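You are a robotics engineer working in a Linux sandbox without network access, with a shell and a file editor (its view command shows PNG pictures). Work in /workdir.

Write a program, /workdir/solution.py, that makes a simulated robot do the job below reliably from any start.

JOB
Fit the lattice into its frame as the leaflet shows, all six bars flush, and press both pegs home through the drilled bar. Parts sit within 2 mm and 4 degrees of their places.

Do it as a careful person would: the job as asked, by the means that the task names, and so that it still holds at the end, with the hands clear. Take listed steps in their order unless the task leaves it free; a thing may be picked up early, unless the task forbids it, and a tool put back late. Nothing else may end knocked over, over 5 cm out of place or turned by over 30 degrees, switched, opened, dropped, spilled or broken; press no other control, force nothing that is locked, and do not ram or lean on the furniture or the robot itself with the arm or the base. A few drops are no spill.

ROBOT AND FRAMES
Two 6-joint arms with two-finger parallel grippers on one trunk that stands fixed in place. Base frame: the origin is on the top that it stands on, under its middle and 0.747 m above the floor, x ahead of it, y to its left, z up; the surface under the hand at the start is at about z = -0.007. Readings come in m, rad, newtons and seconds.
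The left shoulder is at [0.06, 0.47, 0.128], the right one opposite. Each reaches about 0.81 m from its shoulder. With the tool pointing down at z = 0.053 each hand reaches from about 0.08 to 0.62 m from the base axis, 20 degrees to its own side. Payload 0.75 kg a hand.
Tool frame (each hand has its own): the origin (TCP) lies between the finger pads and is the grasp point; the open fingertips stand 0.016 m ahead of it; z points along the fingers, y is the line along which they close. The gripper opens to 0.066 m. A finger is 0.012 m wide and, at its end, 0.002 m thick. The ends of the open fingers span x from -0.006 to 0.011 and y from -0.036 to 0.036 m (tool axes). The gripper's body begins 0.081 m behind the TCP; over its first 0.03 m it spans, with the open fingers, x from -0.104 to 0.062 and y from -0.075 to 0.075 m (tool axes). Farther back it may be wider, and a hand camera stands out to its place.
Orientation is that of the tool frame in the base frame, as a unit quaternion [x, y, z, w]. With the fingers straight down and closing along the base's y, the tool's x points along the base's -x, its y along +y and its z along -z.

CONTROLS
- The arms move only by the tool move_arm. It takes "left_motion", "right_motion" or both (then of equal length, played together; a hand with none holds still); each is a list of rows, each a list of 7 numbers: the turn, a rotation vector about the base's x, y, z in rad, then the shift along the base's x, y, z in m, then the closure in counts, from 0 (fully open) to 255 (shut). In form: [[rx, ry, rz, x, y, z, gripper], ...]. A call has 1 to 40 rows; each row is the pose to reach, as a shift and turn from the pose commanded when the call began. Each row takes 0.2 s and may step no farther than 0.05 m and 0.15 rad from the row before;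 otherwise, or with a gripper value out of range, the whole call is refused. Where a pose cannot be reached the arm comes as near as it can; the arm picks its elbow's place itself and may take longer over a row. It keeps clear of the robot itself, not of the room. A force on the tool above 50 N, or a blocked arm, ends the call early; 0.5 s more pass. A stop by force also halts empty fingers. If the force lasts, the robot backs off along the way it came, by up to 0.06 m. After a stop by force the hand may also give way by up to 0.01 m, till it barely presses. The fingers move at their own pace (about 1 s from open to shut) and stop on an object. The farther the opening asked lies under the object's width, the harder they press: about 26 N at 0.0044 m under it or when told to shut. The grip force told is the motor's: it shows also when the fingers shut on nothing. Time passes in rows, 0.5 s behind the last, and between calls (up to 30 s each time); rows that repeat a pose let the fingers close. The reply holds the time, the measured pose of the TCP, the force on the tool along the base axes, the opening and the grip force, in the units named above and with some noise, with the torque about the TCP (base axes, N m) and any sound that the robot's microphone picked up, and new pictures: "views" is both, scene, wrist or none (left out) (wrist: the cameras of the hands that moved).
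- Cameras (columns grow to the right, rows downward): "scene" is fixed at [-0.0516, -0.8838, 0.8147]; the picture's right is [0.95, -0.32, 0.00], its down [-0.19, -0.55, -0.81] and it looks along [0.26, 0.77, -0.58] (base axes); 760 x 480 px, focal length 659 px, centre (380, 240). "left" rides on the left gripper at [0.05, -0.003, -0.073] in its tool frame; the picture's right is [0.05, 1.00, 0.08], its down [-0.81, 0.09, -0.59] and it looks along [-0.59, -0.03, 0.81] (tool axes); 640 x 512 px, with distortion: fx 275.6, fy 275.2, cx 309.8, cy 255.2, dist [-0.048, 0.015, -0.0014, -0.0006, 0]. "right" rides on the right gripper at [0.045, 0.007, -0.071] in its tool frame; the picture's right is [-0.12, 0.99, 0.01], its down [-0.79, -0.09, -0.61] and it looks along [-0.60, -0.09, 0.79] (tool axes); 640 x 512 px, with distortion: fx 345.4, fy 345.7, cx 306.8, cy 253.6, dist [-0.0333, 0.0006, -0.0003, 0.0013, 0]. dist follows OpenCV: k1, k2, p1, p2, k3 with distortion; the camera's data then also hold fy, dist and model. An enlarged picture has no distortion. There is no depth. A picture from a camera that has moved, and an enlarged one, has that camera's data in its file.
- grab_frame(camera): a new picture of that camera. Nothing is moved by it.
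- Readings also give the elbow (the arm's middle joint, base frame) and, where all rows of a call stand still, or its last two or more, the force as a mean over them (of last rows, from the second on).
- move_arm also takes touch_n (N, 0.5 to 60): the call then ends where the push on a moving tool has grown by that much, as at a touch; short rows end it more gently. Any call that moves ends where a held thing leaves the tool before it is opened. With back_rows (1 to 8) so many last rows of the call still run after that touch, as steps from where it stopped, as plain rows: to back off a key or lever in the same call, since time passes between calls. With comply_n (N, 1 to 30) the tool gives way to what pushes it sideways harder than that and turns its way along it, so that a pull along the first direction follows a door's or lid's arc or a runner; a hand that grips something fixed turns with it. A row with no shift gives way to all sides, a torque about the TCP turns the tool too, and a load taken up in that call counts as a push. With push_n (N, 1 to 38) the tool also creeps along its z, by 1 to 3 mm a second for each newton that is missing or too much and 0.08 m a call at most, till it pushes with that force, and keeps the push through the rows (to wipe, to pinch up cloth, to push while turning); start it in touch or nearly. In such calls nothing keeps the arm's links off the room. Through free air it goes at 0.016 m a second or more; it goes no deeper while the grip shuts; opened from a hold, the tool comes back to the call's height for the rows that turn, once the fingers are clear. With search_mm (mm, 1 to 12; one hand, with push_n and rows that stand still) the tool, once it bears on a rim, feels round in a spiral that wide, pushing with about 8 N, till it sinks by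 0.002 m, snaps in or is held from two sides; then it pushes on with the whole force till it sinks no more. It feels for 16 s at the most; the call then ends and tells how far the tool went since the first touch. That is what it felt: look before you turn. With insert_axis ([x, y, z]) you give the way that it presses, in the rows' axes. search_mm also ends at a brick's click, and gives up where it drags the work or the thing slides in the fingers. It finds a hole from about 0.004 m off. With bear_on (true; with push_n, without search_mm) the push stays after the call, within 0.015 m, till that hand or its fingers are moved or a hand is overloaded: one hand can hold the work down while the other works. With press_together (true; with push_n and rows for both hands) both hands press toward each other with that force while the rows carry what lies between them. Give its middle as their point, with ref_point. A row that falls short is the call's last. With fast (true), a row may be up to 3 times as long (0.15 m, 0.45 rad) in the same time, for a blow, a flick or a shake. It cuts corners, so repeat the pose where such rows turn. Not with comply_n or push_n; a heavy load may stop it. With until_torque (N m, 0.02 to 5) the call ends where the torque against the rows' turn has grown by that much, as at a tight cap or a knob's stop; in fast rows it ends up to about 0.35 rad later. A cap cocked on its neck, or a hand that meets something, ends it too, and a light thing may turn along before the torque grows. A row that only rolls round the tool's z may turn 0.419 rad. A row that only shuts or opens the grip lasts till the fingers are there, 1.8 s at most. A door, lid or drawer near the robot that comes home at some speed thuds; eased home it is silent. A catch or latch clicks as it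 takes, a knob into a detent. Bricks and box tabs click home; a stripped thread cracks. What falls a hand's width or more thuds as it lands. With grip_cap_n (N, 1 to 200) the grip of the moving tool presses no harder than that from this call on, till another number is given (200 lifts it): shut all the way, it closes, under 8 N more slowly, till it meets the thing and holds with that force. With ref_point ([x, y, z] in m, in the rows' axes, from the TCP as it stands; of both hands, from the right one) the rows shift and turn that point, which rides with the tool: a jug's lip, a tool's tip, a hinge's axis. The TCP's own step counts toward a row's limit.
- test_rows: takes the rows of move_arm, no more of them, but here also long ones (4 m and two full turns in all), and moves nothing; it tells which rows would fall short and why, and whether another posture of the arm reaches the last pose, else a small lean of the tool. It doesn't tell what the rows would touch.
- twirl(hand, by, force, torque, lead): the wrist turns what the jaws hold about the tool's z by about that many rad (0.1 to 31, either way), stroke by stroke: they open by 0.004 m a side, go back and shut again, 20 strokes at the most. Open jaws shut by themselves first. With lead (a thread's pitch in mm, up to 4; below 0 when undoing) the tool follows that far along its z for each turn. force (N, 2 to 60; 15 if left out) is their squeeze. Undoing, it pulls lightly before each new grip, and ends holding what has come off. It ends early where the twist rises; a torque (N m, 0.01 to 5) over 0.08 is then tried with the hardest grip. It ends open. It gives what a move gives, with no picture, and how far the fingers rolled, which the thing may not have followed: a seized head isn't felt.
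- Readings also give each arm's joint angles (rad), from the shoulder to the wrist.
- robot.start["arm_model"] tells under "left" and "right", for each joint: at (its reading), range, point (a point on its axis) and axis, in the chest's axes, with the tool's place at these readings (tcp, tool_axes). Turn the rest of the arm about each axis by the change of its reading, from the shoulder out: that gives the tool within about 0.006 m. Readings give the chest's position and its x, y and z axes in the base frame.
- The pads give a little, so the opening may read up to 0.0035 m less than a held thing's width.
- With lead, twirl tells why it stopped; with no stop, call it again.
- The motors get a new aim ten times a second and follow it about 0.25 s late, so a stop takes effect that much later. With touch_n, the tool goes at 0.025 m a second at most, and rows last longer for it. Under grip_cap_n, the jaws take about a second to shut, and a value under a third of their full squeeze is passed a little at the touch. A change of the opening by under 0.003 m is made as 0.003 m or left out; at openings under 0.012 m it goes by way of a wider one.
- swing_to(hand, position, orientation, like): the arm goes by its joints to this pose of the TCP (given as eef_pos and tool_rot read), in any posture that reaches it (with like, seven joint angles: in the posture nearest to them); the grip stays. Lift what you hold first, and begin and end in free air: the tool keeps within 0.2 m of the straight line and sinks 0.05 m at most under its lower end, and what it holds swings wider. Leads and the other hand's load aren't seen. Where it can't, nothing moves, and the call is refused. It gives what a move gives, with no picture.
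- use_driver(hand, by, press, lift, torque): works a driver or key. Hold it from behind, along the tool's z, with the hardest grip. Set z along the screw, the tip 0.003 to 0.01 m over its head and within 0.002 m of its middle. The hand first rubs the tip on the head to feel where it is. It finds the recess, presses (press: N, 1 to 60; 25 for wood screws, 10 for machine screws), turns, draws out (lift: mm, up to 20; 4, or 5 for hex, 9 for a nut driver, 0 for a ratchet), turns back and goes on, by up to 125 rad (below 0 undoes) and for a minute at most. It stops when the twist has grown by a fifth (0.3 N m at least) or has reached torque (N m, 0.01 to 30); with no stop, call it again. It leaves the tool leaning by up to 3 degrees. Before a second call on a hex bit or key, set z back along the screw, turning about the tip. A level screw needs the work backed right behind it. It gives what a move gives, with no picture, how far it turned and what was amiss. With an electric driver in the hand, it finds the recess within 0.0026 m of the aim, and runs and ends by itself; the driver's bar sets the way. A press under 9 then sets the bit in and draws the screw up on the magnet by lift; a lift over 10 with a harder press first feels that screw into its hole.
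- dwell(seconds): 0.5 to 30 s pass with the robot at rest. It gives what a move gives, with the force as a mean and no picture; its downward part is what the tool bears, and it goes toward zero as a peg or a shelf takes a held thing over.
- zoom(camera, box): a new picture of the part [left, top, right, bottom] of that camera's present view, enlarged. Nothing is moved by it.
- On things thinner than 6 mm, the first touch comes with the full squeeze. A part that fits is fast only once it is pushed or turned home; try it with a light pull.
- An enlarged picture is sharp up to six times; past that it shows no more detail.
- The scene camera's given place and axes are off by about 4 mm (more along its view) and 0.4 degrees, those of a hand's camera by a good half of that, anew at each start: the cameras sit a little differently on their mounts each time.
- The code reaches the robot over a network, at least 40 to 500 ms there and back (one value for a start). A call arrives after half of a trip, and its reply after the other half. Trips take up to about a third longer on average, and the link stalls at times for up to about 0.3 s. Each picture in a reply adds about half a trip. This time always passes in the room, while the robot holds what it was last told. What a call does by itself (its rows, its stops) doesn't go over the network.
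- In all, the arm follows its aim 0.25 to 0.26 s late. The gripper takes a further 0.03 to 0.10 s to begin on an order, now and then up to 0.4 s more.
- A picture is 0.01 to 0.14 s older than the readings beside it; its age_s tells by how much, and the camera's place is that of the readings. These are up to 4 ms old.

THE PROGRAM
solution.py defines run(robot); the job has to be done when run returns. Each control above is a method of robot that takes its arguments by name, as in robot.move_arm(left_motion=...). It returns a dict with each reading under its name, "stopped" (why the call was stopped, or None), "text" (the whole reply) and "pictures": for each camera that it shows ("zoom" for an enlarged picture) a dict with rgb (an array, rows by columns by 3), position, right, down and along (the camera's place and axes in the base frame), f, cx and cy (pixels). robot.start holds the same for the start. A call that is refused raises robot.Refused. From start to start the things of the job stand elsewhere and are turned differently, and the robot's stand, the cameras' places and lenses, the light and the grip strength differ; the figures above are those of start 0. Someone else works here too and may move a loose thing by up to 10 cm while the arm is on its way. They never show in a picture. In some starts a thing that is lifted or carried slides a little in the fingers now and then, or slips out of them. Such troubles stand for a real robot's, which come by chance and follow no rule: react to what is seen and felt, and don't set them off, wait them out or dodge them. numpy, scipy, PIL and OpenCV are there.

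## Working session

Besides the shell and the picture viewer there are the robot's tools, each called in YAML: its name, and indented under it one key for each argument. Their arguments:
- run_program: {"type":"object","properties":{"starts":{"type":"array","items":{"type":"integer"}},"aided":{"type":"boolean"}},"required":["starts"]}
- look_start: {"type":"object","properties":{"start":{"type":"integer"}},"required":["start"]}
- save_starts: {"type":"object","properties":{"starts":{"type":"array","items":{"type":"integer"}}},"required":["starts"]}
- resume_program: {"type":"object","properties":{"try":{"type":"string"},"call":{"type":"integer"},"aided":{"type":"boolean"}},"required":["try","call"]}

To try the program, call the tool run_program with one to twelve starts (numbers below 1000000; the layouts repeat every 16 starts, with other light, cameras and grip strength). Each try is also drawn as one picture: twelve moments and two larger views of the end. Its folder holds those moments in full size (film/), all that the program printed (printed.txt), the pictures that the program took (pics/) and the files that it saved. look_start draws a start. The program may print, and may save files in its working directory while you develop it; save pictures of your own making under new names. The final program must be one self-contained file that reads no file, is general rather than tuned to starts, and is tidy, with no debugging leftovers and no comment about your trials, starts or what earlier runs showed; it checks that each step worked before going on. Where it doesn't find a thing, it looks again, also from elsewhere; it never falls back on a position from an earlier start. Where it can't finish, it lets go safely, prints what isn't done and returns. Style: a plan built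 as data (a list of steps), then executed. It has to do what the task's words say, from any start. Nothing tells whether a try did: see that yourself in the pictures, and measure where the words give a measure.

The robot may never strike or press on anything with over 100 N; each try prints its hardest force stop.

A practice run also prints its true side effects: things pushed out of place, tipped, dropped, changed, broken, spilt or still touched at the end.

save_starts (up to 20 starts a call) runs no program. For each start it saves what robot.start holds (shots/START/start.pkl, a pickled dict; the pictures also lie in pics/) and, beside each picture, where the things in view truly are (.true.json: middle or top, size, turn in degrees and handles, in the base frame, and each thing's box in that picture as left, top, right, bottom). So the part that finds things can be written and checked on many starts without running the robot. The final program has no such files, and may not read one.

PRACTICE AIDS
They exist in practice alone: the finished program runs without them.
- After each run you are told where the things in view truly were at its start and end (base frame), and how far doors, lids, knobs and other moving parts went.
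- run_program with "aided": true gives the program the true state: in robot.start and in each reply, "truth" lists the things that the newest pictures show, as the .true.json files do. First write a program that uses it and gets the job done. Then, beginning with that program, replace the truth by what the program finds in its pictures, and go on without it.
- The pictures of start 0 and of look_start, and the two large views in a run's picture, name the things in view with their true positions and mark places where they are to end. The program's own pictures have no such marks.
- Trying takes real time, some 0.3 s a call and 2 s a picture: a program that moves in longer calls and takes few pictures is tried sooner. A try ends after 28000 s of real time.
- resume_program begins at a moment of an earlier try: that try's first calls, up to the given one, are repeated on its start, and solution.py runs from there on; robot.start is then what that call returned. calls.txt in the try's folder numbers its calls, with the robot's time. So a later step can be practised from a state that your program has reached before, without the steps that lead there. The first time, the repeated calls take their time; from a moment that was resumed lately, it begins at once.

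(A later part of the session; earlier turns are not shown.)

```bash
cd /workdir && cat src/e_job.py
```

```text
# ---------------------------------------------------------------- the work

CARRY_HEIGHT = 0.066
JAW_ROOM = 0.007  # between a bar and each open finger
LEANS = np.radians([-16, -8, 0, 8, 16, 23, 30, 36])
PASSING_LEANS = LEANS[LEANS > 0.2]  # these leave room for the other hand
ENDS = (np.eye(4), flat(0, 0, 0, np.pi))
QUARTER = pose(turn([-np.pi / 2, 0, 0]))  # from an upturned bar's axes to a toppled one's, and on to an upright one's
SMOOTH = ('brown', 'drilled', UPTURNED + 'pale')  # no notch on their top shows a shift along them
PLAY_ALONG = {kind: 0.0001 if kind in SMOOTH else 0.004 for kind in NAMES}
IN_HAND = {kind: (play, 0.001, 0.002, 0.002, 0.06, 0.006) for kind, play in PLAY_ALONG.items()}
IN_HAND['peg'] = (0.0015, 0.0015, 0.002, 0.04, 0.03, 0.001)
SEATED = 0.0065  # an end of a held bar that stands no higher than this is in its notch
SLIPS = sorted(itertools.product(range(-1, 5), range(-5, 6)), key=lambda slip: abs(slip[0]) + abs(slip[1]))
PAD, PAD_TIP = np.array([[0.002, 0, 0.008], [0.002, 0, 0.016]])  # where a bar and a peg are held, in the tool's frame
Load = namedtuple('Load', 'arm kind source hold')
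HAND_OUTLINE = np.array([[x, s * y, z] for s in (-1, 0, 1) for x, y, z in (
    (0, 0.036, 0.016), (0.035, 0.082, -0.08), (-0.035, 0.082, -0.08), (0, 0.082, -0.08), (0.064, 0.012, -0.07),
    (-0.104, 0.025, -0.1), (-0.104, 0.025, -0.15), (0.035, 0.035, -0.22), (-0.035, 0.035, -0.22))])
PEG_JAWS = 0.014  # the opening with which the fingers reach for a lost peg
FINGER_OUTLINE = np.array([[0.002 + x * (0.006 + 0.25 * s), y * (PEG_JAWS / 2 + 0.002 + 0.4 * s), SHUT_FINGERTIP - s]
                           for x in (-1, 0, 1) for y in (-1, 1) for s in (0, 0.004, 0.009, 0.016, 0.025, 0.04, 0.06)])


class Job:
    """The steps of the job. Each raises Trouble where its check fails."""

    def __init__(self, robot):
        self.arms = [Arm(robot, 'left'), Arm(robot, 'right')]
        self.bench = self.load = self.lost_at = None
        self.out, self.tried, self.looks, self.hunts = list(self.arms), [], 0, 0

    # ---- getting about

    def ahead(self):
        """The frame's pose, turned so that its x axis points away from the robot."""
        return flat(*self.bench.frame[:3, 3], wrap(yaw_of(self.bench.frame), np.pi / 2))

    def crowding(self, arm, T, leaflet=True):
        """A cost for the hand coming near its arm's foot, the mast, or the leaflet that leans behind the frame."""
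        points = apply(T, HAND_OUTLINE)
        x, y, z = points.T
        room = [(points - arm.shoulder) @ unit((T[:3, 3] - arm.shoulder) * [1, 1, 0]) - 0.05 + (z > 0.18),
                np.hypot(x + 0.25 * np.maximum(z - 0.08, 0), y) - np.interp(z, (0.05, 0.12), (0.05, 0.025))]
        if leaflet:
            x, y, z = apply(inv(self.ahead()), points).T
            room.append(np.maximum.reduce([self.bench.side / 2 + 0.04 + 0.45 * z - x, np.abs(y) - 0.3, z - 0.27]))
        return (max(0, 0.04 - np.min(room)) / 0.015) ** 2

    def travel(self, arm, goal, look=False):
        """Takes the hand to a goal, high over the parts and crossing on the robot's side."""
        here, way = arm.tool, []
        z = max(0.12, min(here[2, 3], goal[2, 3]))
        if here[2, 3] < z - 0.01 and norm(gap(goal, here)[:2]) > 0.05:
            way.append(shifted(here, -here[:3, 2] * (z - here[2, 3])))
        if abs(goal[1, 3] - here[1, 3]) > 0.15 and goal[0, 3] > max(here[0, 3], 0.25) + 0.05:
            way.append(pose(goal[:3, :3], [max(here[0, 3], 0.25), goal[1, 3], max(z, goal[2, 3])]))
        return arm.go(*way, goal, look=look)

    def engage(self, arm):
        """Parks every arm but this one."""
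        for other in self.out:
            if other is not arm:
                self.travel(other, pose(hand_turn(-0.5 * other.sign), [0.26, 0.44 * other.sign, 0.24]))
        self.out = [arm] if arm else []

    def viewpoint(self, arm, target, distance, yaw):
        """A comfortable pose from which the camera looks down on the target."""
        def option(lean):
            x, y, _ = unit((target - arm.shoulder) * [1, 1, 0])
            R = turn(np.array([y, -x, 0]) * lean) @ hand_turn(yaw, -0.35)
            return pose(R, target - R @ apply(arm.lens, distance * unit(np.array([0, -0.15, 1]))))
        return option(min(np.arange(0.1, 0.8, 0.05), key=lambda lean: arm.strain(option(lean)) + 3 * lean))

    def look_at(self, arm, T, yaw, distance=0.29):
        self.engage(arm)
        self.load, arm.jaws = None, FULL_OPENING
        return self.travel(arm, self.viewpoint(arm, T[:3, 3], distance, yaw), look=True)

    # ---- looking

    def scan(self, arm):
        """Pictures of this arm's half of the table, from the outside inward, each time from a new line."""
        self.engage(arm)
        arm.jaws = FULL_OPENING
        dx, dy = ((0, 0), (0.035, -0.04), (-0.025, 0.04))[self.looks % 3]
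        stations = [pose(hand_turn(-arm.sign * np.pi / 2, lean), [0.27 + dx, arm.sign * (y + dy * (lean == 0)), 0.3])
                    for y, lean in ((0.62, 0), (0.48, 0), (0.35, 0), (0.22, 0), (0.13, 0.15))]
        return [self.travel(arm, T, look=True) for T in stations]

    def look_round(self, arm, point, distance):
        """Pictures of a point from four sides, as slanting as the room allows."""
        self.engage(arm)
        self.load, arm.jaws, views = None, FULL_OPENING, []
        for quarter, yaw in enumerate((0.1, 0.8, 1.5, 2.2)):
            above, axis = self.viewpoint(arm, point, distance, -arm.sign * yaw), turn([0, 0, quarter * np.pi / 2])[0]
            ways = [(about(point, slant * axis) @ above, slant) for slant in (0, 0.2, 0.35)]
            _, T = cheapest((self.effort(arm, S) - 10 * slant, S) for S, slant in ways)
            views.append(self.travel(arm, T, look=True))
        return views

    def survey(self):
        """Finds the frame, calibrates both arms on it and finds the parts."""
        overview, sightings, frame = [], [], None
        for arm in self.arms:
            views = self.scan(arm)
            overview += views
            fits = [(view, *spot_frame(view)) for view in views[2:]]
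            best = max((found for _, found, _ in fits), key=merit)
            if frame is None and best.support < 0.8:
                raise Trouble('the frame is not seen')
            frame = flat(*best.pose[:2, 3], 0.005, yaw_of(best.pose)) if frame is None else frame
            for yaw, distance in ((2.2, 0.3), (1.5, 0.27), (0.8, 0.34), (0.1, 0.3)):
                view = arm.go(self.viewpoint(arm, frame[:3, 3], distance, -arm.sign * yaw), look=True)
                fits.append((view, *spot_frame(view)))
            say('sightings', np.round([f[1].support for f in fits], 2))
            fits = [(view, found, side) for view, found, side in fits if found.support > 0.8]
            if len(fits) < 4:
                raise Trouble(f'the {arm.name} camera does not see the frame well')
            for view, found, side in fits:
                quarters = np.round((yaw_of(frame) - yaw_of(found.pose)) / (np.pi / 2))
                seen = inv(view.pose) @ found.pose @ flat(0, 0, 0, quarters * np.pi / 2)
                sightings.append((view, pose(seen[:3, :3], seen[:3, 3] / side), found.cov))
        frame, side = calibrate(self.arms, sightings, frame, 0.24)
        close = [view for view, _, _ in sightings]
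        for view in overview + close:
            view.pose = view.arm.camera(view.joints)[0]
        say('side', round(side, 4), [(a.bias, a.mount) for a in self.arms], frame)
        self.bench = Bench(frame, side, close)
        self.bench.take_stock(overview)

    # ---- taking and leaving

    def grasp(self, arm, kind, T, hold, width_play=0.0035):
        """Goes down on a part from close above and grips it. Gives the hold as it turned out.

        The fingers shut even where one is held up on a neighbour, which draws the part away from that.
        """
        arm.go(T @ hold @ flat(0, 0, -0.018), step=0.006)
        for near_enough in (0.003, 0.004, 0.005):
            arm.go(T @ hold, step=0.006)
            say('grasp', gap(arm.tool, T @ hold) * 1e3)
            arrived = norm(gap(arm.tool, T @ hold)[:3]) < near_enough
            if arrived:
                break
        arm.grip(0)
        say('width', round(arm.opening * 1e3, 1))
        if not arrived or abs(arm.opening + 0.001 - 2 * self.bench.shapes[kind].half[1]) > width_play:
            raise Trouble(f'the hand has no proper grip on the {NAMES[kind]}')
        x, _, z = apply(inv(T), arm.tool[:3, 3])
        return pose(hold[:3, :3], [x, 0, z])

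    def in_hand(self, others=(), enough=0.92):
        """The tool's pose on the held part, from the arm's latest picture.

        The part may have slid or pivoted: ever larger slips are tried, till one has enough support.
        """
        arm, kind, _, hold = self.load
        reach, pad = (0.003, PAD_TIP) if kind == 'peg' else (0.006, PAD)
        best, best_rating = None, -1
        for slide, pivot in SLIPS:
            guess = arm.tool @ about(pad, [0, 0.08 * pivot, 0]) @ inv(hold) @ flat(0, 0, 0.004 * slide)
            found = fit(self.bench.shapes[kind], guess, [arm.view], IN_HAND[kind], others, reach, tinted=False)
            rating = found.support * (1 - 2 * (abs(slide) + abs(pivot)) / max(found.count, 100))
            if rating > best_rating:
                best, best_rating = found, rating
            if best.support > enough:
                break
        say('held', best, arm.tool @ inv(hold))
        if arm.opening < 0.003 or best_rating < (0.3 if kind == 'peg' else 0.55):
            raise Trouble(f'the {NAMES[kind]} is not seen in the hand')
        if best_rating >= 0.55:
            self.load = self.load._replace(hold=inv(best.pose) @ arm.tool)
        return self.load.hold

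    def let_go(self, arm):
        arm.go(raised(arm.tool, 0.0005), touching=True)
        arm.grip(min(arm.opening + 0.011, FULL_OPENING))
        arm.go(raised(arm.tool, 0.04), step=0.01)

    def put_down(self, T):
        arm, _, _, hold = self.load
        here = arm.tool @ inv(hold)
        arm.go(flat(*here[:2, 3], T[2, 3] + CARRY_HEIGHT, yaw_of(here)) @ hold, step=0.01, touching=True)
        arm.go(*[S @ hold for S in self.bar_route(T, here)[-2::-1]], step=0.02)
        for z in (0.035, 0.02, 0.013):
            arm.go(arm.steer(raised(T, z) @ hold, T[:3, 3]), step=0.005)
        arm.go(arm.steer(T @ hold, T[:3, 3]), step=0.003, push=2)
        self.let_go(arm)

    # ---- bars

    def bar_hold(self, lean):
        """The tool's pose on a bar: near its middle, but clear of the bar that crosses there."""
        bench = self.bench
        return pose(hand_turn(0, lean), [-0.085 * bench.side - 0.012 * np.sin(lean), 0, bench.height / 2 + 0.001])

    def side_hold(self, lean):
        """The tool's pose on a toppled bar: so far from its middle that the other hand has room."""
        return pose(hand_turn(0, lean), [-0.17 * self.bench.side, 0, WIDTH * self.bench.side / 2 + 0.005])

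    def bar_route(self, A, B):
        """A bar's poses between two places: drawn back from the leaflet, and round the arm's foot."""
        ahead, half = self.ahead(), self.bench.side / 2
        A, B = raised(A, CARRY_HEIGHT), raised(B, CARRY_HEIGHT)
        x, y, _ = A[:3, 3]
        lane = min(x, ahead[0, 3] - 0.01 - max(0, np.tan(yaw_of(ahead)) * (y - ahead[1, 3])))
        by_foot = abs(y) > 0.37
        lane = max(lane, 0.16 + half) if by_foot else lane
        along = A[:3, 0] / A[0, 0] if abs(A[0, 0]) > 0.8 else np.array([1.0, 0, 0])
        back = shifted(A, along * (lane - x))
        return [A, back] + [shifted(back, [0, np.sign(y) * 0.36 - back[1, 3], 0])] * int(by_foot) + [B]

    def plan_bar(self, T, goal):
        """The easiest way to take a bar from T to the goal: (cost, arm, hold, T, goal), ends chosen."""
        options = []
        for arm, lean, a, b in itertools.product(self.arms, LEANS, ENDS, ENDS):
            hold = self.bar_hold(lean)
            first, last = T @ a @ hold, goal @ b @ hold
            cost = 3 * lean ** 2 + abs(lean) + 0.3 * abs(sum(arm.bearings(first)) - sum(arm.bearings(last)))
            cost += max(arm.strain(S @ hold) for S in self.bar_route(T @ a, goal @ b))
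            cost += self.crowding(arm, last) + 2 * self.crowding(arm, first, leaflet=False)
            cost += self.bench.tightness('pale', first)
            options.append((cost, arm, hold, T @ a, goal @ b))
        return cheapest(options)

    def approach_bar(self, arm, kind, T, hold):
        """Measures a bar from above, then from just over its grip. Gives its pose."""
        def checked(found):
            say('bar', found, T)
            if merit(found) < least or norm(gap(found.pose, T)[:3]) > 0.03 or bench.is_fixed(found.pose):
                raise Trouble(f'the {NAMES[kind]} is not where it was')
            return flat(*found.pose[:3, 3], yaw_of(found.pose)) if spread is ON_TABLE else found.pose

        bench, shape, others = self.bench, self.bench.shapes[kind], self.bench.surroundings(T)
        spread, least = (ASKEW, 0.65) if bench.is_askew(T) else (ON_TABLE, 0.75)
        for _ in range(2):
            whole = self.look_at(arm, T, yaw_of(T @ hold))
            T = checked(fit_along(shape, T, [whole], spread, others, STRAY))
            seen = bench.sort_of(T, [whole]) if kind in BARS else kind
            if seen != kind:
                bench.mistaken.append(Part(seen, T))
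                raise Trouble(f'that is not a {NAMES[kind]}')
            arm.jaws = 2 * (shape.half[1] + JAW_ROOM)
            close = arm.go(T @ hold @ flat(0, 0, -0.038), step=0.02, look=True)
            T = checked(fit(shape, T, [close], (PLAY_ALONG[kind], *spread[1:]), others, tinted=False))
            if not bench.seems_shifted(kind, T, close):
                break
        return T

    def pick_bar(self, arm, kind, T, hold):
        """Grips a bar and lifts it. Gives its pose and the hold.

        Beside a near neighbour the hand keeps to one side, so that its fingertip enters the gap between the two.
        """
        T = self.approach_bar(arm, kind, T, hold)
        rooms = self.bench.finger_room(kind, T @ hold)
        T = T @ flat(0, np.clip(JAW_ROOM + 0.001 - rooms / 2, 0, JAW_ROOM - 0.0015) @ [1, -1], 0)
        say('room', rooms * 1e3)
        self.load = Load(arm, kind, T, self.grasp(arm, kind, T, hold))
        arm.go(raised(T, 0.03) @ self.load.hold, step=0.01)
        return T, self.load.hold

    def push_bar(self, arm, stages):
        """Takes the hand through these poses and pushes the bar down. Gives the bar's pose as then seen."""
        arm.go(*stages, step=0.002, push=9, look=True)
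        T = arm.tool @ inv(self.in_hand([(self.bench.panel(), self.bench.frame)]))
        say('ends', self.bench.proud(T) * 1e3)
        return T

    def sweep_bar(self, arm, T, seat):
        """With one end of the bar in, slides the other to and fro on its rail, so that it finds its notch."""
        level = self.bench.frame @ seat
< truncated lines 276-443 >
...those that have often been tried."""
            tries = sum(norm(gap(part.pose, S)[:3]) < 0.015 for S in self.tried)
            return part.pose[1, 3] - 2 * bench.stands(*part) - 4 * (tries // 3)

        bench = self.bench
        if bench.count(kind) >= count:
            return
        part = max(bench.stock(kind), key=urgency)
        state, T = part.kind.removesuffix(kind), part.pose
        self.tried.append(T)
        bench.take(T)
        if bench.is_leaning(T):
            self.lay_flat(*part)
            raise Trouble(f'the {NAMES[kind]} had to be laid flat first')
        side = {TOPPLED: -T[1, 3], UPTURNED: T[1, 3]}.get(state, 1)
        place = max(bench.open_places(kind), key=lambda p: side * bench.goal(p)[1, 3])
        goal = bench.goal(place)
        goal = self.fetch_fallen_bar(state, kind, T, goal) if state else self.fetch_bar(kind, T, goal)
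        arm = self.load.arm
        self.seat_bar(arm, kind, inv(bench.frame) @ goal)
        self.let_go(arm)
        if not any(bench.confirm(place, self.look_at(arm, bench.frame, -arm.sign * yaw)) for yaw in (1.4, 0.5, 2.2)):
            raise Trouble(f'the {NAMES[kind]} is not flush')

    # ---- pegs

    def peg_hold(self, lean):
        """The tool's pose on a peg: so near its top that the fingertips still clear the bar when it is home."""
        return pose(hand_turn(0, lean), [0, 0, self.bench.shapes['peg'].half[2] - 0.004]) @ flat(-0.002, 0, -0.015)

    def turn_round(self, arm, T, hold):
        """A peg can be held from any side: (cost, T turned to the easiest side)."""
        bearing = np.arctan2(*(T[:3, 3] - arm.shoulder)[1::-1])
        ways = [(flat(*T[:3, 3], bearing + a), a) for a in np.radians(np.arange(-135, 136, 15))]
        return cheapest((arm.strain(raised(S, 0.03) @ hold) + self.crowding(arm, S @ hold) + 0.1 * a * a, S)
                        for S, a in ways)

    def plan_peg(self, T, goal):
        options = []
        for arm, lean in itertools.product(self.arms, np.radians([2, 10, 18, 26, 33, 40])):
            hold = self.peg_hold(lean)
            (one, first), (two, last) = self.turn_round(arm, T, hold), self.turn_round(arm, goal, hold)
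            options.append((one + two + 3 * (lean - 0.2) ** 2, arm, hold, first, last))
        return cheapest(options)

    def pick_peg(self, goal):
        """Measures a peg in its block, twice, and grips it. Gives the goal, turned as suits the hand."""
        def checked(block, view):
            say('block', block, bench.block[0][1])
            guess = bench.move_block(block.pose) @ T
            peg = bench.fit_peg(guess, view, block.pose, reach=0.002, tinted=False)
            say('peg', peg, guess)
            if block.support < 0.7 or view is not whole and peg.support < 0.5:
                raise Trouble('the peg is not where it was')
            return flat(*peg.pose[:3, 3], yaw_of(T))

        bench, shape = self.bench, self.bench.shapes['block']
        cost, arm, hold, T, goal = cheapest(self.plan_peg(part.pose, goal) for part in bench.stock('peg'))
        say('plan', 'peg', arm.name, round(cost, 2), np.degrees(np.arccos(-hold[2, 2])).round(), np.degrees([yaw_of(T), yaw_of(goal)]))
        if cost == np.inf:
            raise Trouble('the peg is out of reach')
        whole = self.look_at(arm, bench.block[0][1], yaw_of(T), 0.2)
        T = checked(fit_along(shape, bench.block[0][1], [whole], ON_TABLE), whole)
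        arm.jaws = 0.022
        close = arm.go(T @ hold @ flat(0, 0, -0.03), step=0.02, look=True)
        T = checked(fit(shape, bench.block[0][1], [close], ON_TABLE, tinted=False), close)
        self.load = Load(arm, 'peg', T, self.grasp(arm, 'peg', T, hold))
        bench.take(T)
        return goal

    def plan_lost_peg(self, arms, T, goal):
        """Like plan_peg, for a peg that may lean or lie. The hand takes it leaning one way and sets it leaning the other."""
        options, lying = [], 1 - T[2, 2] ** 2
        outline = np.r_[HAND_OUTLINE[HAND_OUTLINE[:, 2] < 0], FINGER_OUTLINE]
        ways = [T @ flat(0, 0, 0, spin) @ pose(turn([0, flip, 0]))
                for spin in np.radians(np.arange(0, 360, 15)) for flip in (0, np.pi)]
        for arm, lean in itertools.product(arms, np.radians(np.arange(-40, 51, 10))):
            hold = raised(self.peg_hold(lean), -0.002 * lying)
            setting, last = self.turn_round(arm, goal, hold)
            for first in ways:
                tool = raised(first, 0.003 * lying ** 2) @ hold
                if tool[2, 2] < -0.55 and abs(tool[2, 1]) < 0.3:
                    squeeze = max(0, -self.bench.clearance(apply(tool, outline))) / 0.001
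                    cost = setting + self.effort(arm, tool) + 3 * (lean - 0.2) ** 2 * (lean > 0) + abs(lean - 0.2)
                    cost += 30 * tool[2, 1] ** 2 + (squeeze ** 2 if squeeze < 4 else np.inf)
                    options.append((cost, arm, inv(first) @ tool, first, last))
        cost, *plan = cheapest(options or [[np.inf]])
        say('plan', 'lost', round(cost, 2), *([plan[0].name, np.degrees(np.arcsin(plan[1][0, 2])).round(), (plan[2] @ plan[1])[:3, 2], round(self.bench.clearance(apply(plan[2] @ plan[1], outline)) * 1e3, 1)] if plan else []))
        if cost == np.inf:
            raise Trouble('the fallen peg is out of reach')
        return plan

    def pick_lost_peg(self, goal):
        """Like pick_peg, for a peg that has to be looked for round the place where it was lost."""
        bench, self.hunts = self.bench, self.hunts + 1
        near = np.r_[self.lost_at[:2], bench.table()] + turn([0, 0, 2 * self.hunts])[0] * 0.03 * (self.hunts - 1)
        arm = min(self.arms, key=lambda arm: norm(near - arm.shoulder))
        T = bench.find_lost_peg(self.look_round(arm, near, 0.26), near, 0.14)
        arm, *_ = self.plan_lost_peg(self.arms, T, goal)
        T = bench.find_lost_peg(self.look_round(arm, T[:3, 3], 0.17), T[:3, 3], 0.02)
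        arm, hold, T, goal = self.plan_lost_peg([arm], T, goal)
        self.lost_at, self.hunts, arm.jaws = T[:3, 3], 0, PEG_JAWS
        before = T @ hold @ flat(0, 0, -0.03)
        self.travel(arm, raised(before, 0.06))
        found = fit(bench.shapes['peg'], T, [arm.go(before, step=0.01, look=True)], IN_HAND['peg'],
                    bench.surroundings(T), reach=0.003, tinted=False)
        say('peg', found, T)
        if found.support < 0.45:
            raise Trouble('the peg is not where it was')
        T = pose(T[:3, :3], found.pose[:3, 3])
        self.load = Load(arm, 'peg', T, self.grasp(arm, 'peg', T, hold))
        self.lost_at = None
        return goal

    def enter_hole(self, arm, seat):
        """Brings the held peg's foot over its hole and pushes it in till it is fast.

        On the rim the peg gives way in the fingers, so the hand's height alone does not tell that it is in.
        Once it is in, it is never drawn back: it would lift the panel.
        """
        def foot():
            return apply(arm.tool @ inv(self.load.hold), [0, 0, -half]) - mouth

        def enters(depth, step, push):
            goal = arm.steer(raised(over, -depth) @ hold, mouth)
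            arm.go(goal, step=step, touching=True, push=push, look=True)
            say('in', foot() * 1e3, arm.force, hold, bench.frame, mouth)
            self.in_hand([(bench.panel(), bench.frame)])
            say('seen', foot() * 1e3)
            return foot()[2] < -0.003

        bench, half = self.bench, self.bench.shapes['peg'].half[2]
        offsets = 0.0015 * np.array([(0, 0), (0, 0), (1, 0), (-1, 0), (0, 1), (0, -1), (2, 0), (-2, 0)])
        for misses, offset in enumerate(offsets):
            arm.go(raised(bench.frame @ seat, bench.height + 0.02) @ self.load.hold, step=0.005, look=True)
            hold = self.in_hand(enough=0.92 if misses else 0.7)
            bench.follow_frame(arm.view)
            over = bench.frame @ seat @ flat(*offset, bench.height)
            mouth = apply(over, [0, 0, -half])
            for z in (0.008, 0.005, 0.003, 0.002, 0.0015, 0.001):
                arm.go(arm.steer(raised(over, z) @ hold, mouth), step=0.0015)
                say('over', foot() * 1e3)
                if z <= 0.003 and norm(foot()[:2]) < 0.0007:
                    break
            if enters(0.008, 0.001, 0) and enters(bench.height - 0.006, 0.002, 4):
                if foot()[2] < -0.01:
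                    arm.press(36, lambda: arm.heard_snap or foot()[2] < -bench.height - 0.004)
                return
            arm.go(raised(arm.tool, 0.02), step=0.003, touching=True)
        raise Trouble('the peg does not go in')

    def set_peg(self, count):
        """Stands a peg in a hole of the drilled bar, so that count of them are in."""
        bench = self.bench
        if bench.count('peg') >= count:
            return
        place = max(bench.open_places('peg'), key=lambda p: norm(bench.goal(p)[:3, 3] - self.arms[0].shoulder))
        is_lost = self.lost_at is not None and bench.missing(['peg'])
        is_last = not any(part.kind == 'peg' for part in bench.loose)
        goal = (self.pick_lost_peg if is_lost and (is_last or self.hunts < 2) else self.pick_peg)(bench.goal(place))
        (arm, _, T, hold), seat = self.load, inv(bench.frame) @ goal
        arm.go(raised(T, 0.03) @ hold, step=0.005, touching=True)
        for listener in self.arms:
            listener.heard_snap = False
        bench.follow_frame(arm.go(raised(T, 0.05) @ hold, raised(goal, CARRY_HEIGHT) @ hold, step=0.02, look=True))
        self.in_hand(enough=0.7)
        self.enter_hole(arm, seat)
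        self.load = None
        bench.filled.append(place)
        self.let_go(arm)

    def press_peg(self, count):
        """Presses the latest peg with the shut fingertips, harder and harder, till it snaps home."""
        def snapped():
            return any(arm.heard_snap for arm in self.arms)

        self.set_peg(count)
        bench, place, options = self.bench, self.bench.filled[-1], []
        top = bench.shapes['peg'].half * [0, 0, 1]
        for arm, lean in itertools.product(self.arms, LEANS):
            hold = pose(hand_turn(0, lean), top) @ flat(-0.002, 0, -SHUT_FINGERTIP)
            cost, T = self.turn_round(arm, bench.goal(place), hold)
            options.append((cost + 3 * abs(lean) + 0.4 * (arm not in self.out), arm, inv(bench.frame) @ T @ hold))
        cost, arm, home = cheapest(options)
        say('plan', 'press', arm.name, round(cost, 2), np.degrees(np.arccos(-home[2, 2])).round())
        self.engage(arm)
        arm.jaws = 0
        bench.follow_frame(self.travel(arm, raised(bench.frame @ home, 0.06), look=True))
        if bench.gapes(place, arm.view):
            bench.filled.remove(place)
            self.lost_at = bench.goal(place)[:3, 3]
            raise Trouble('the peg is no longer in its hole')
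        off = bench.peg_top(place, arm.view) - apply(bench.goal(place), top)
        bench.follow_frame(arm.go(raised(bench.frame @ home, 0.03), step=0.01, look=True))
        T = bench.frame @ home
        for z in (0.012, 0.008, 0.005, 0.004, 0.003):
            arm.go(arm.steer(raised(shifted(T, off), z), T[:3, 3]), step=0.002)
            say('above', gap(arm.tool, shifted(T, off)) * 1e3)
            if z <= 0.005 and norm(gap(arm.tool, shifted(T, off))[:2]) < 0.001:
                break
        with contextlib.suppress(Trouble):
            arm.go(arm.steer(shifted(T, off * [0.7, 0.7, 0]), T[:3, 3]), step=0.002, push=3)
            arm.press(44, lambda: snapped() or gap(arm.tool, T)[2] < -0.005)
            if snapped() and arm.force[2] < 18:
                arm.bear_down(6)
        rise = gap(arm.tool, T)[2]
        say('pressed', np.array([0, 0, rise]) * 1e3, arm.force, snapped())
        arm.go(raised(arm.tool, 0.04), step=0.008, touching=True)
        if not snapped() or rise > 0.008:
            raise Trouble('the peg is not home')

    # ---- ending

    def inspect(self):
        """Looks the finished panel over."""
        arm = self.arms[self.looks % 2]
        self.bench.follow_frame(self.look_at(arm, self.bench.frame, -arm.sign * 1.4))
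        for place in self.bench.filled:
            if place.kind != 'peg' and not self.bench.is_flush(place, arm.view):
                raise Trouble(f'a {NAMES[place.kind]} does not look flush')

    def free_hands(self):
        """Puts back what a hand holds, and lifts the hands clear."""
        if self.load and self.load.arm.holds():
            with contextlib.suppress(Trouble):
                self.put_down(self.load.source)
        if self.load and self.load.kind == 'peg':
            self.lost_at, self.load = self.load.arm.tool[:3, 3], None
        for arm in self.out:
            if arm.tool[2, 3] < 0.09:
                self.let_go(arm)

    def start_over(self):
        """Frees the hands and looks at the whole table again, twice if a bar is missing."""
        self.free_hands()
        for strict in (True, False):
            self.looks += 1
            if self.bench:
                self.bench.take_stock([view for arm in self.arms for view in self.scan(arm)], strict)
            if not (self.bench and self.bench.missing(BARS)):
                break

    def withdraw(self):
        self.free_hands()
        self.engage(None)


# ---------------------------------------------------------------- the plan

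Step = namedtuple('Step', 'title action arguments', defaults=[()])
PLAN = [
    Step('find the frame and the parts', Job.survey),
    Step('fit the first pale bar', Job.fit_bar, ('pale', 1)),
    Step('fit the second pale bar', Job.fit_bar, ('pale', 2)),
    Step('fit the third pale bar', Job.fit_bar, ('pale', 3)),
    Step('fit the first brown bar', Job.fit_bar, ('brown', 1)),
    Step('fit the second brown bar', Job.fit_bar, ('brown', 2)),
    Step('fit the drilled bar', Job.fit_bar, ('drilled', 1)),
    Step('set the first peg', Job.set_peg, (1,)),
    Step('press the first peg home', Job.press_peg, (1,)),
    Step('set the second peg', Job.set_peg, (2,)),
    Step('press the second peg home', Job.press_peg, (2,)),
    Step('check that all bars are flush', Job.inspect),
]
LAST_STEP = Step('take the hands away', Job.withdraw)
ATTEMPTS = 7


def carry_out(robot, job, step):
    """Tries a step till its checks pass. Tells whether they did."""
    for attempt in range(ATTEMPTS):
        try:
            if attempt and step is not LAST_STEP:
                job.start_over()
            step.action(job, *step.arguments)
            return True
        except (Trouble, robot.Refused) as trouble:
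            say('TROUBLE', trouble)
            print(f'Trying to {step.title}: {trouble}')
    return False


def run(robot):
    job = Job(robot)
    left_over = list(itertools.dropwhile(lambda step: carry_out(robot, job, step), PLAN))
    if not carry_out(robot, job, LAST_STEP):
        left_over.append(LAST_STEP)
    say('NOT' if left_over else 'DONE')
    print('Not done: ' + '; '.join(step.title for step in left_over) if left_over else 'All steps are done.')
```

```bash
cd /workdir && sed -n 274,446p src/e_job.py
```

```text
        """With one end of the bar in, slides the other to and fro on its rail, so that it finds its notch."""
        level = self.bench.frame @ seat
        level = level @ flat(apply(inv(level), T[:3, 3])[0], 0, 0)
        pivot = min(self.bench.ends(T), key=lambda end: end[2])
        say('sweep')
        swings = [about(pivot, [0, 0, angle]) for angle in (0, 0.04, -0.04, 0)]
        return self.push_bar(arm, [swing @ level @ self.load.hold for swing in swings])

    def seat_bar(self, arm, kind, seat):
        """Lowers one end into its notch, slides its shoulder against the rail and lets the other end down."""
        def tipped(end, pitch, slide, z):
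            corner = np.array([end * (0.5 - LAP) * bench.side, 0, -height / 2])
            return bench.frame @ seat @ flat(end * slide, 0, z) @ about(corner, [0, end * pitch, 0]) @ hold

        def cost(end):
            drift = end * (bench.frame[:3, 3] - bench.origin) @ (bench.frame @ seat)[:3, 0]
            return min(arm.strain(tipped(end, pitch, 0, height)), 9) + 60 * drift + 2 * tried.count(end)

        bench, height, tried, first_hold = self.bench, self.bench.height, [], self.load.hold
        pitch, slide = (0.12, 0.003) if kind == 'pale' else (0.2, 0.0045)
        for _ in range(6):
            hold = self.in_hand()
            bench.follow_frame(arm.view, [(bench.shapes[kind], arm.tool @ inv(hold))])
            end, low = min((-1, 1), key=cost), height / 2 - 0.007
            arm.go(tipped(end, pitch, -slide, height + 0.014), step=0.008)
            for z in (0.007, 0.004, 0.003, 0.002):
                over = tipped(end, pitch, -slide, height + z)
                trim = arm.steer(over, (over @ inv(hold))[:3, 3]) @ inv(over)
                arm.go(trim @ over, step=0.003)
                aside = apply(inv(bench.frame @ seat), bench.ends(arm.tool @ inv(hold)))[:, 1]
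                say('over', end, aside * 1e3, gap(arm.tool, over) * 1e3)
                if z < 0.005 and np.abs(aside).max() < 0.0005:
                    break
            stages = [(pitch, -slide, low), (0.62 * pitch, 0.7 * slide, low - 0.0005),
                      (0, slide, low - 0.0015), (0, slide, 0)]
            T = self.push_bar(arm, [trim @ tipped(end, *stage) for stage in stages])
            if bench.proud(T).min() < SEATED < bench.proud(T).max():
                T = self.sweep_bar(arm, T, seat)
            if bench.proud(T).max() < SEATED:
                return
            tried.append(end)
            slide += 0.001
            if first_hold[2, 3] - self.load.hold[2, 3] > 0.005:
                say('regrasp')
                self.let_go(arm)
                self.load = self.load._replace(hold=self.grasp(arm, kind, T, first_hold))
            arm.go(raised(arm.tool, height), step=0.006, touching=True)
            arm.go(raised(bench.frame @ seat, CARRY_HEIGHT) @ self.load.hold, step=0.012, look=True)
        raise Trouble(f'the {NAMES[kind]} does not go in')

    def pass_on(self, kind, T, goal, direct):
        """Lays a bar down nearer to the frame, where another has lain, if that makes its way easier."""
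        options = []
        for spot in self.bench.free_spots():
            first = self.plan_bar(T, spot)
            options.append((first[0] + self.plan_bar(spot, goal)[0], *first[1:]))
        cost, arm, hold, start, spot = cheapest(options or [[np.inf] * 5])
        say('relay', round(direct, 1), round(cost, 1))
        if cost + 2 >= direct:
            return T
        self.pick_bar(arm, kind, start, hold)
        self.put_down(spot)
        return spot

    def lay_flat(self, kind, T):
        """Takes a bar that leans on something to a free spot, where it tips onto one of its faces."""
        options = [self.plan_bar(unrolled(T), spot) for spot in self.bench.free_spots()]
        cost, arm, hold, level, spot = cheapest(options or [[np.inf] * 5])
        say('plan', 'leaning', round(cost, 2))
        if cost == np.inf:
            raise Trouble(f'there is no room to lay the {NAMES[kind]} down')
        level = unrolled(self.approach_bar(arm, kind, T, inv(T) @ level @ hold) @ inv(T) @ level)
        self.load = Load(arm, kind, spot, self.grasp(arm, kind, level, raised(hold, -0.003), width_play=0.012))
        self.put_down(spot)

    def fetch_bar(self, kind, T, goal):
        """Picks an upright bar and carries it over its goal. Gives the goal, turned as the bar is."""
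        cost, arm, hold, T, goal = self.plan_bar(T, goal)
        if cost > 5:
            cost, arm, hold, T, goal = self.plan_bar(self.pass_on(kind, T, goal, cost), goal)
        say('plan', kind, arm.name, round(cost, 2), np.degrees(np.arcsin(hold[0, 2])).round(), np.degrees([yaw_of(T), yaw_of(goal)]))
        if cost == np.inf:
            raise Trouble(f'the {NAMES[kind]} is out of reach')
        T, hold = self.pick_bar(arm, kind, T, hold)
        arm.go(*[S @ hold for S in self.bar_route(T, goal)], step=0.02, look=True)
        return goal

    def effort(self, arm, T):
        return arm.strain(T) + self.crowding(arm, T)

    def meeting_place(self, grips):
        """Where two hands best hold a bar together. grips are their (arm, hold) pairs."""
        way = grips[0][0].sign * np.sign(grips[0][1][0, 3])
        options, yaws, rolls = [], way * np.radians([55, 90, 125]), np.radians([-55, -35, 35, 55])
        for x, y, yaw, roll in itertools.product((0.21, 0.25, 0.29), (-0.06, 0, 0.06), yaws, rolls):
            T = flat(x, y, 0.15, yaw) @ pose(turn([roll, 0, 0]))
            if all((T @ hold)[2, 2] < -0.3 for _, hold in grips):
                options.append((sum(self.effort(arm, T @ hold @ flat(0, 0, -back))
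                                    for arm, hold in grips for back in (0, 0.09)), T))
        cost, T = cheapest(options)
        say('meet', round(cost, 2), T[:3, 3], np.degrees(Rotation.from_matrix(T[:3, :3]).as_euler('xyz')))
        if cost == np.inf:
            raise Trouble('the hands cannot meet')
        return T

    def hand_over(self, kind, change, hold):
        """Passes the held bar to the other hand. That takes it as this kind, whose axes differ by change."""
        giver, held, source, grip = self.load
        taker, shape = self.arms[giver is self.arms[0]], self.bench.shapes[kind]
        source = raised(source, shape.half[2] - self.bench.shapes[held].half[2])
        meeting = self.meeting_place([(giver, inv(change) @ grip), (taker, hold)])
        giver.go(meeting @ inv(change) @ grip, step=0.02, look=True)
        T = giver.tool @ inv(self.in_hand()) @ change
        self.out, taker.jaws = [giver, taker], 0.045
        try:
            for distance, spread in zip((0.09, 0.04), IN_OTHER_HAND):
                view = taker.go(T @ hold @ flat(0, 0, -distance), look=True)
                found = max((fit(shape, T @ flat(0, y, 0), [view], spread, reach=0.008, tinted=False)
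                             for y in (0, -0.006, 0.006)), key=merit)
                say('bar', found, T)
                if merit(found) < 0.6:
                    raise Trouble(f'the {NAMES[kind]} is not seen in the other hand')
                T = found.pose
            self.load = Load(taker, kind, source, self.grasp(taker, kind, T, hold))
        finally:
            idle = giver if self.load.arm is taker else taker
            idle.grip(0.045)
            idle.go(idle.tool @ flat(0, 0, -0.08), step=0.015)
            self.engage(self.load.arm)

    def plan_fallen_bar(self, state, T, goal):
        """The easiest way to right a bar and take it to the goal: (cost, picker, grip, end, fitter, hold, goal)."""
        picks, fits = [], []
        for arm, lean, end in itertools.product(self.arms, PASSING_LEANS, ENDS):
            hold = self.bar_hold(lean)
            grip = end @ (hold if state == UPTURNED else self.side_hold(lean))
            cost = self.effort(arm, T @ grip) + self.bench.tightness(state + 'pale', T @ grip)
            picks.append((cost + lean, arm, grip, end))
            fits.append((self.effort(arm, goal @ end @ hold) + lean, arm, hold, goal @ end))
        return cheapest((first[0] + last[0], *first[1:], *last[1:]) for first, last in itertools.product(picks, fits)
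                        if (first[1] is last[1]) == (state == UPTURNED))

    def fetch_fallen_bar(self, state, kind, T, goal):
        """Like fetch_bar, for a bar on another face. Each pass from hand to hand rights it by a quarter turn.

        Where the last hand cannot reach the goal, it stands the bar on a free spot.
        """
        cost, picker, grip, end, fitter, hold, target = self.plan_fallen_bar(state, T, goal)
        spots = self.bench.free_spots() if cost == np.inf else []
        if spots:
            cost, picker, grip, end, fitter, hold, target = cheapest(self.plan_fallen_bar(state, T, S) for S in spots)
        say('plan', state, picker.name, round(cost, 2), np.degrees(np.arcsin(hold[0, 2])).round(), len(spots))
        if cost == np.inf:
            raise Trouble(f'the {NAMES[state + kind]} is out of reach')
        T, grip = self.pick_bar(picker, state + kind, T, grip)
        way = self.bar_route(T, target)[:-1]
        picker.go(*[S @ grip for S in way + [raised(way[-1], 0.05)]], step=0.02)
        if state == UPTURNED:
            self.hand_over(TOPPLED + kind, ENDS[1] @ QUARTER, end @ self.side_hold(PASSING_LEANS[0]))
        self.hand_over(kind, QUARTER @ end @ ENDS[1], hold)
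        fitter.go(*[raised(target, z * CARRY_HEIGHT) @ self.load.hold for z in (2, 1)], step=0.02, look=True)
        if not spots:
            return target
        self.put_down(target)
        return self.fetch_bar(kind, target, goal)

    def fit_bar(self, kind, count):
        """Fits a bar of this kind, so that count of them are in."""
        def urgency(part):
            """Fallen bars come first, then the leftmost; but last those that have often been tried."""
            tries = sum(norm(gap(part.pose, S)[:3]) < 0.015 for S in self.tried)
            return part.pose[1, 3] - 2 * bench.stands(*part) - 4 * (tries // 3)
```

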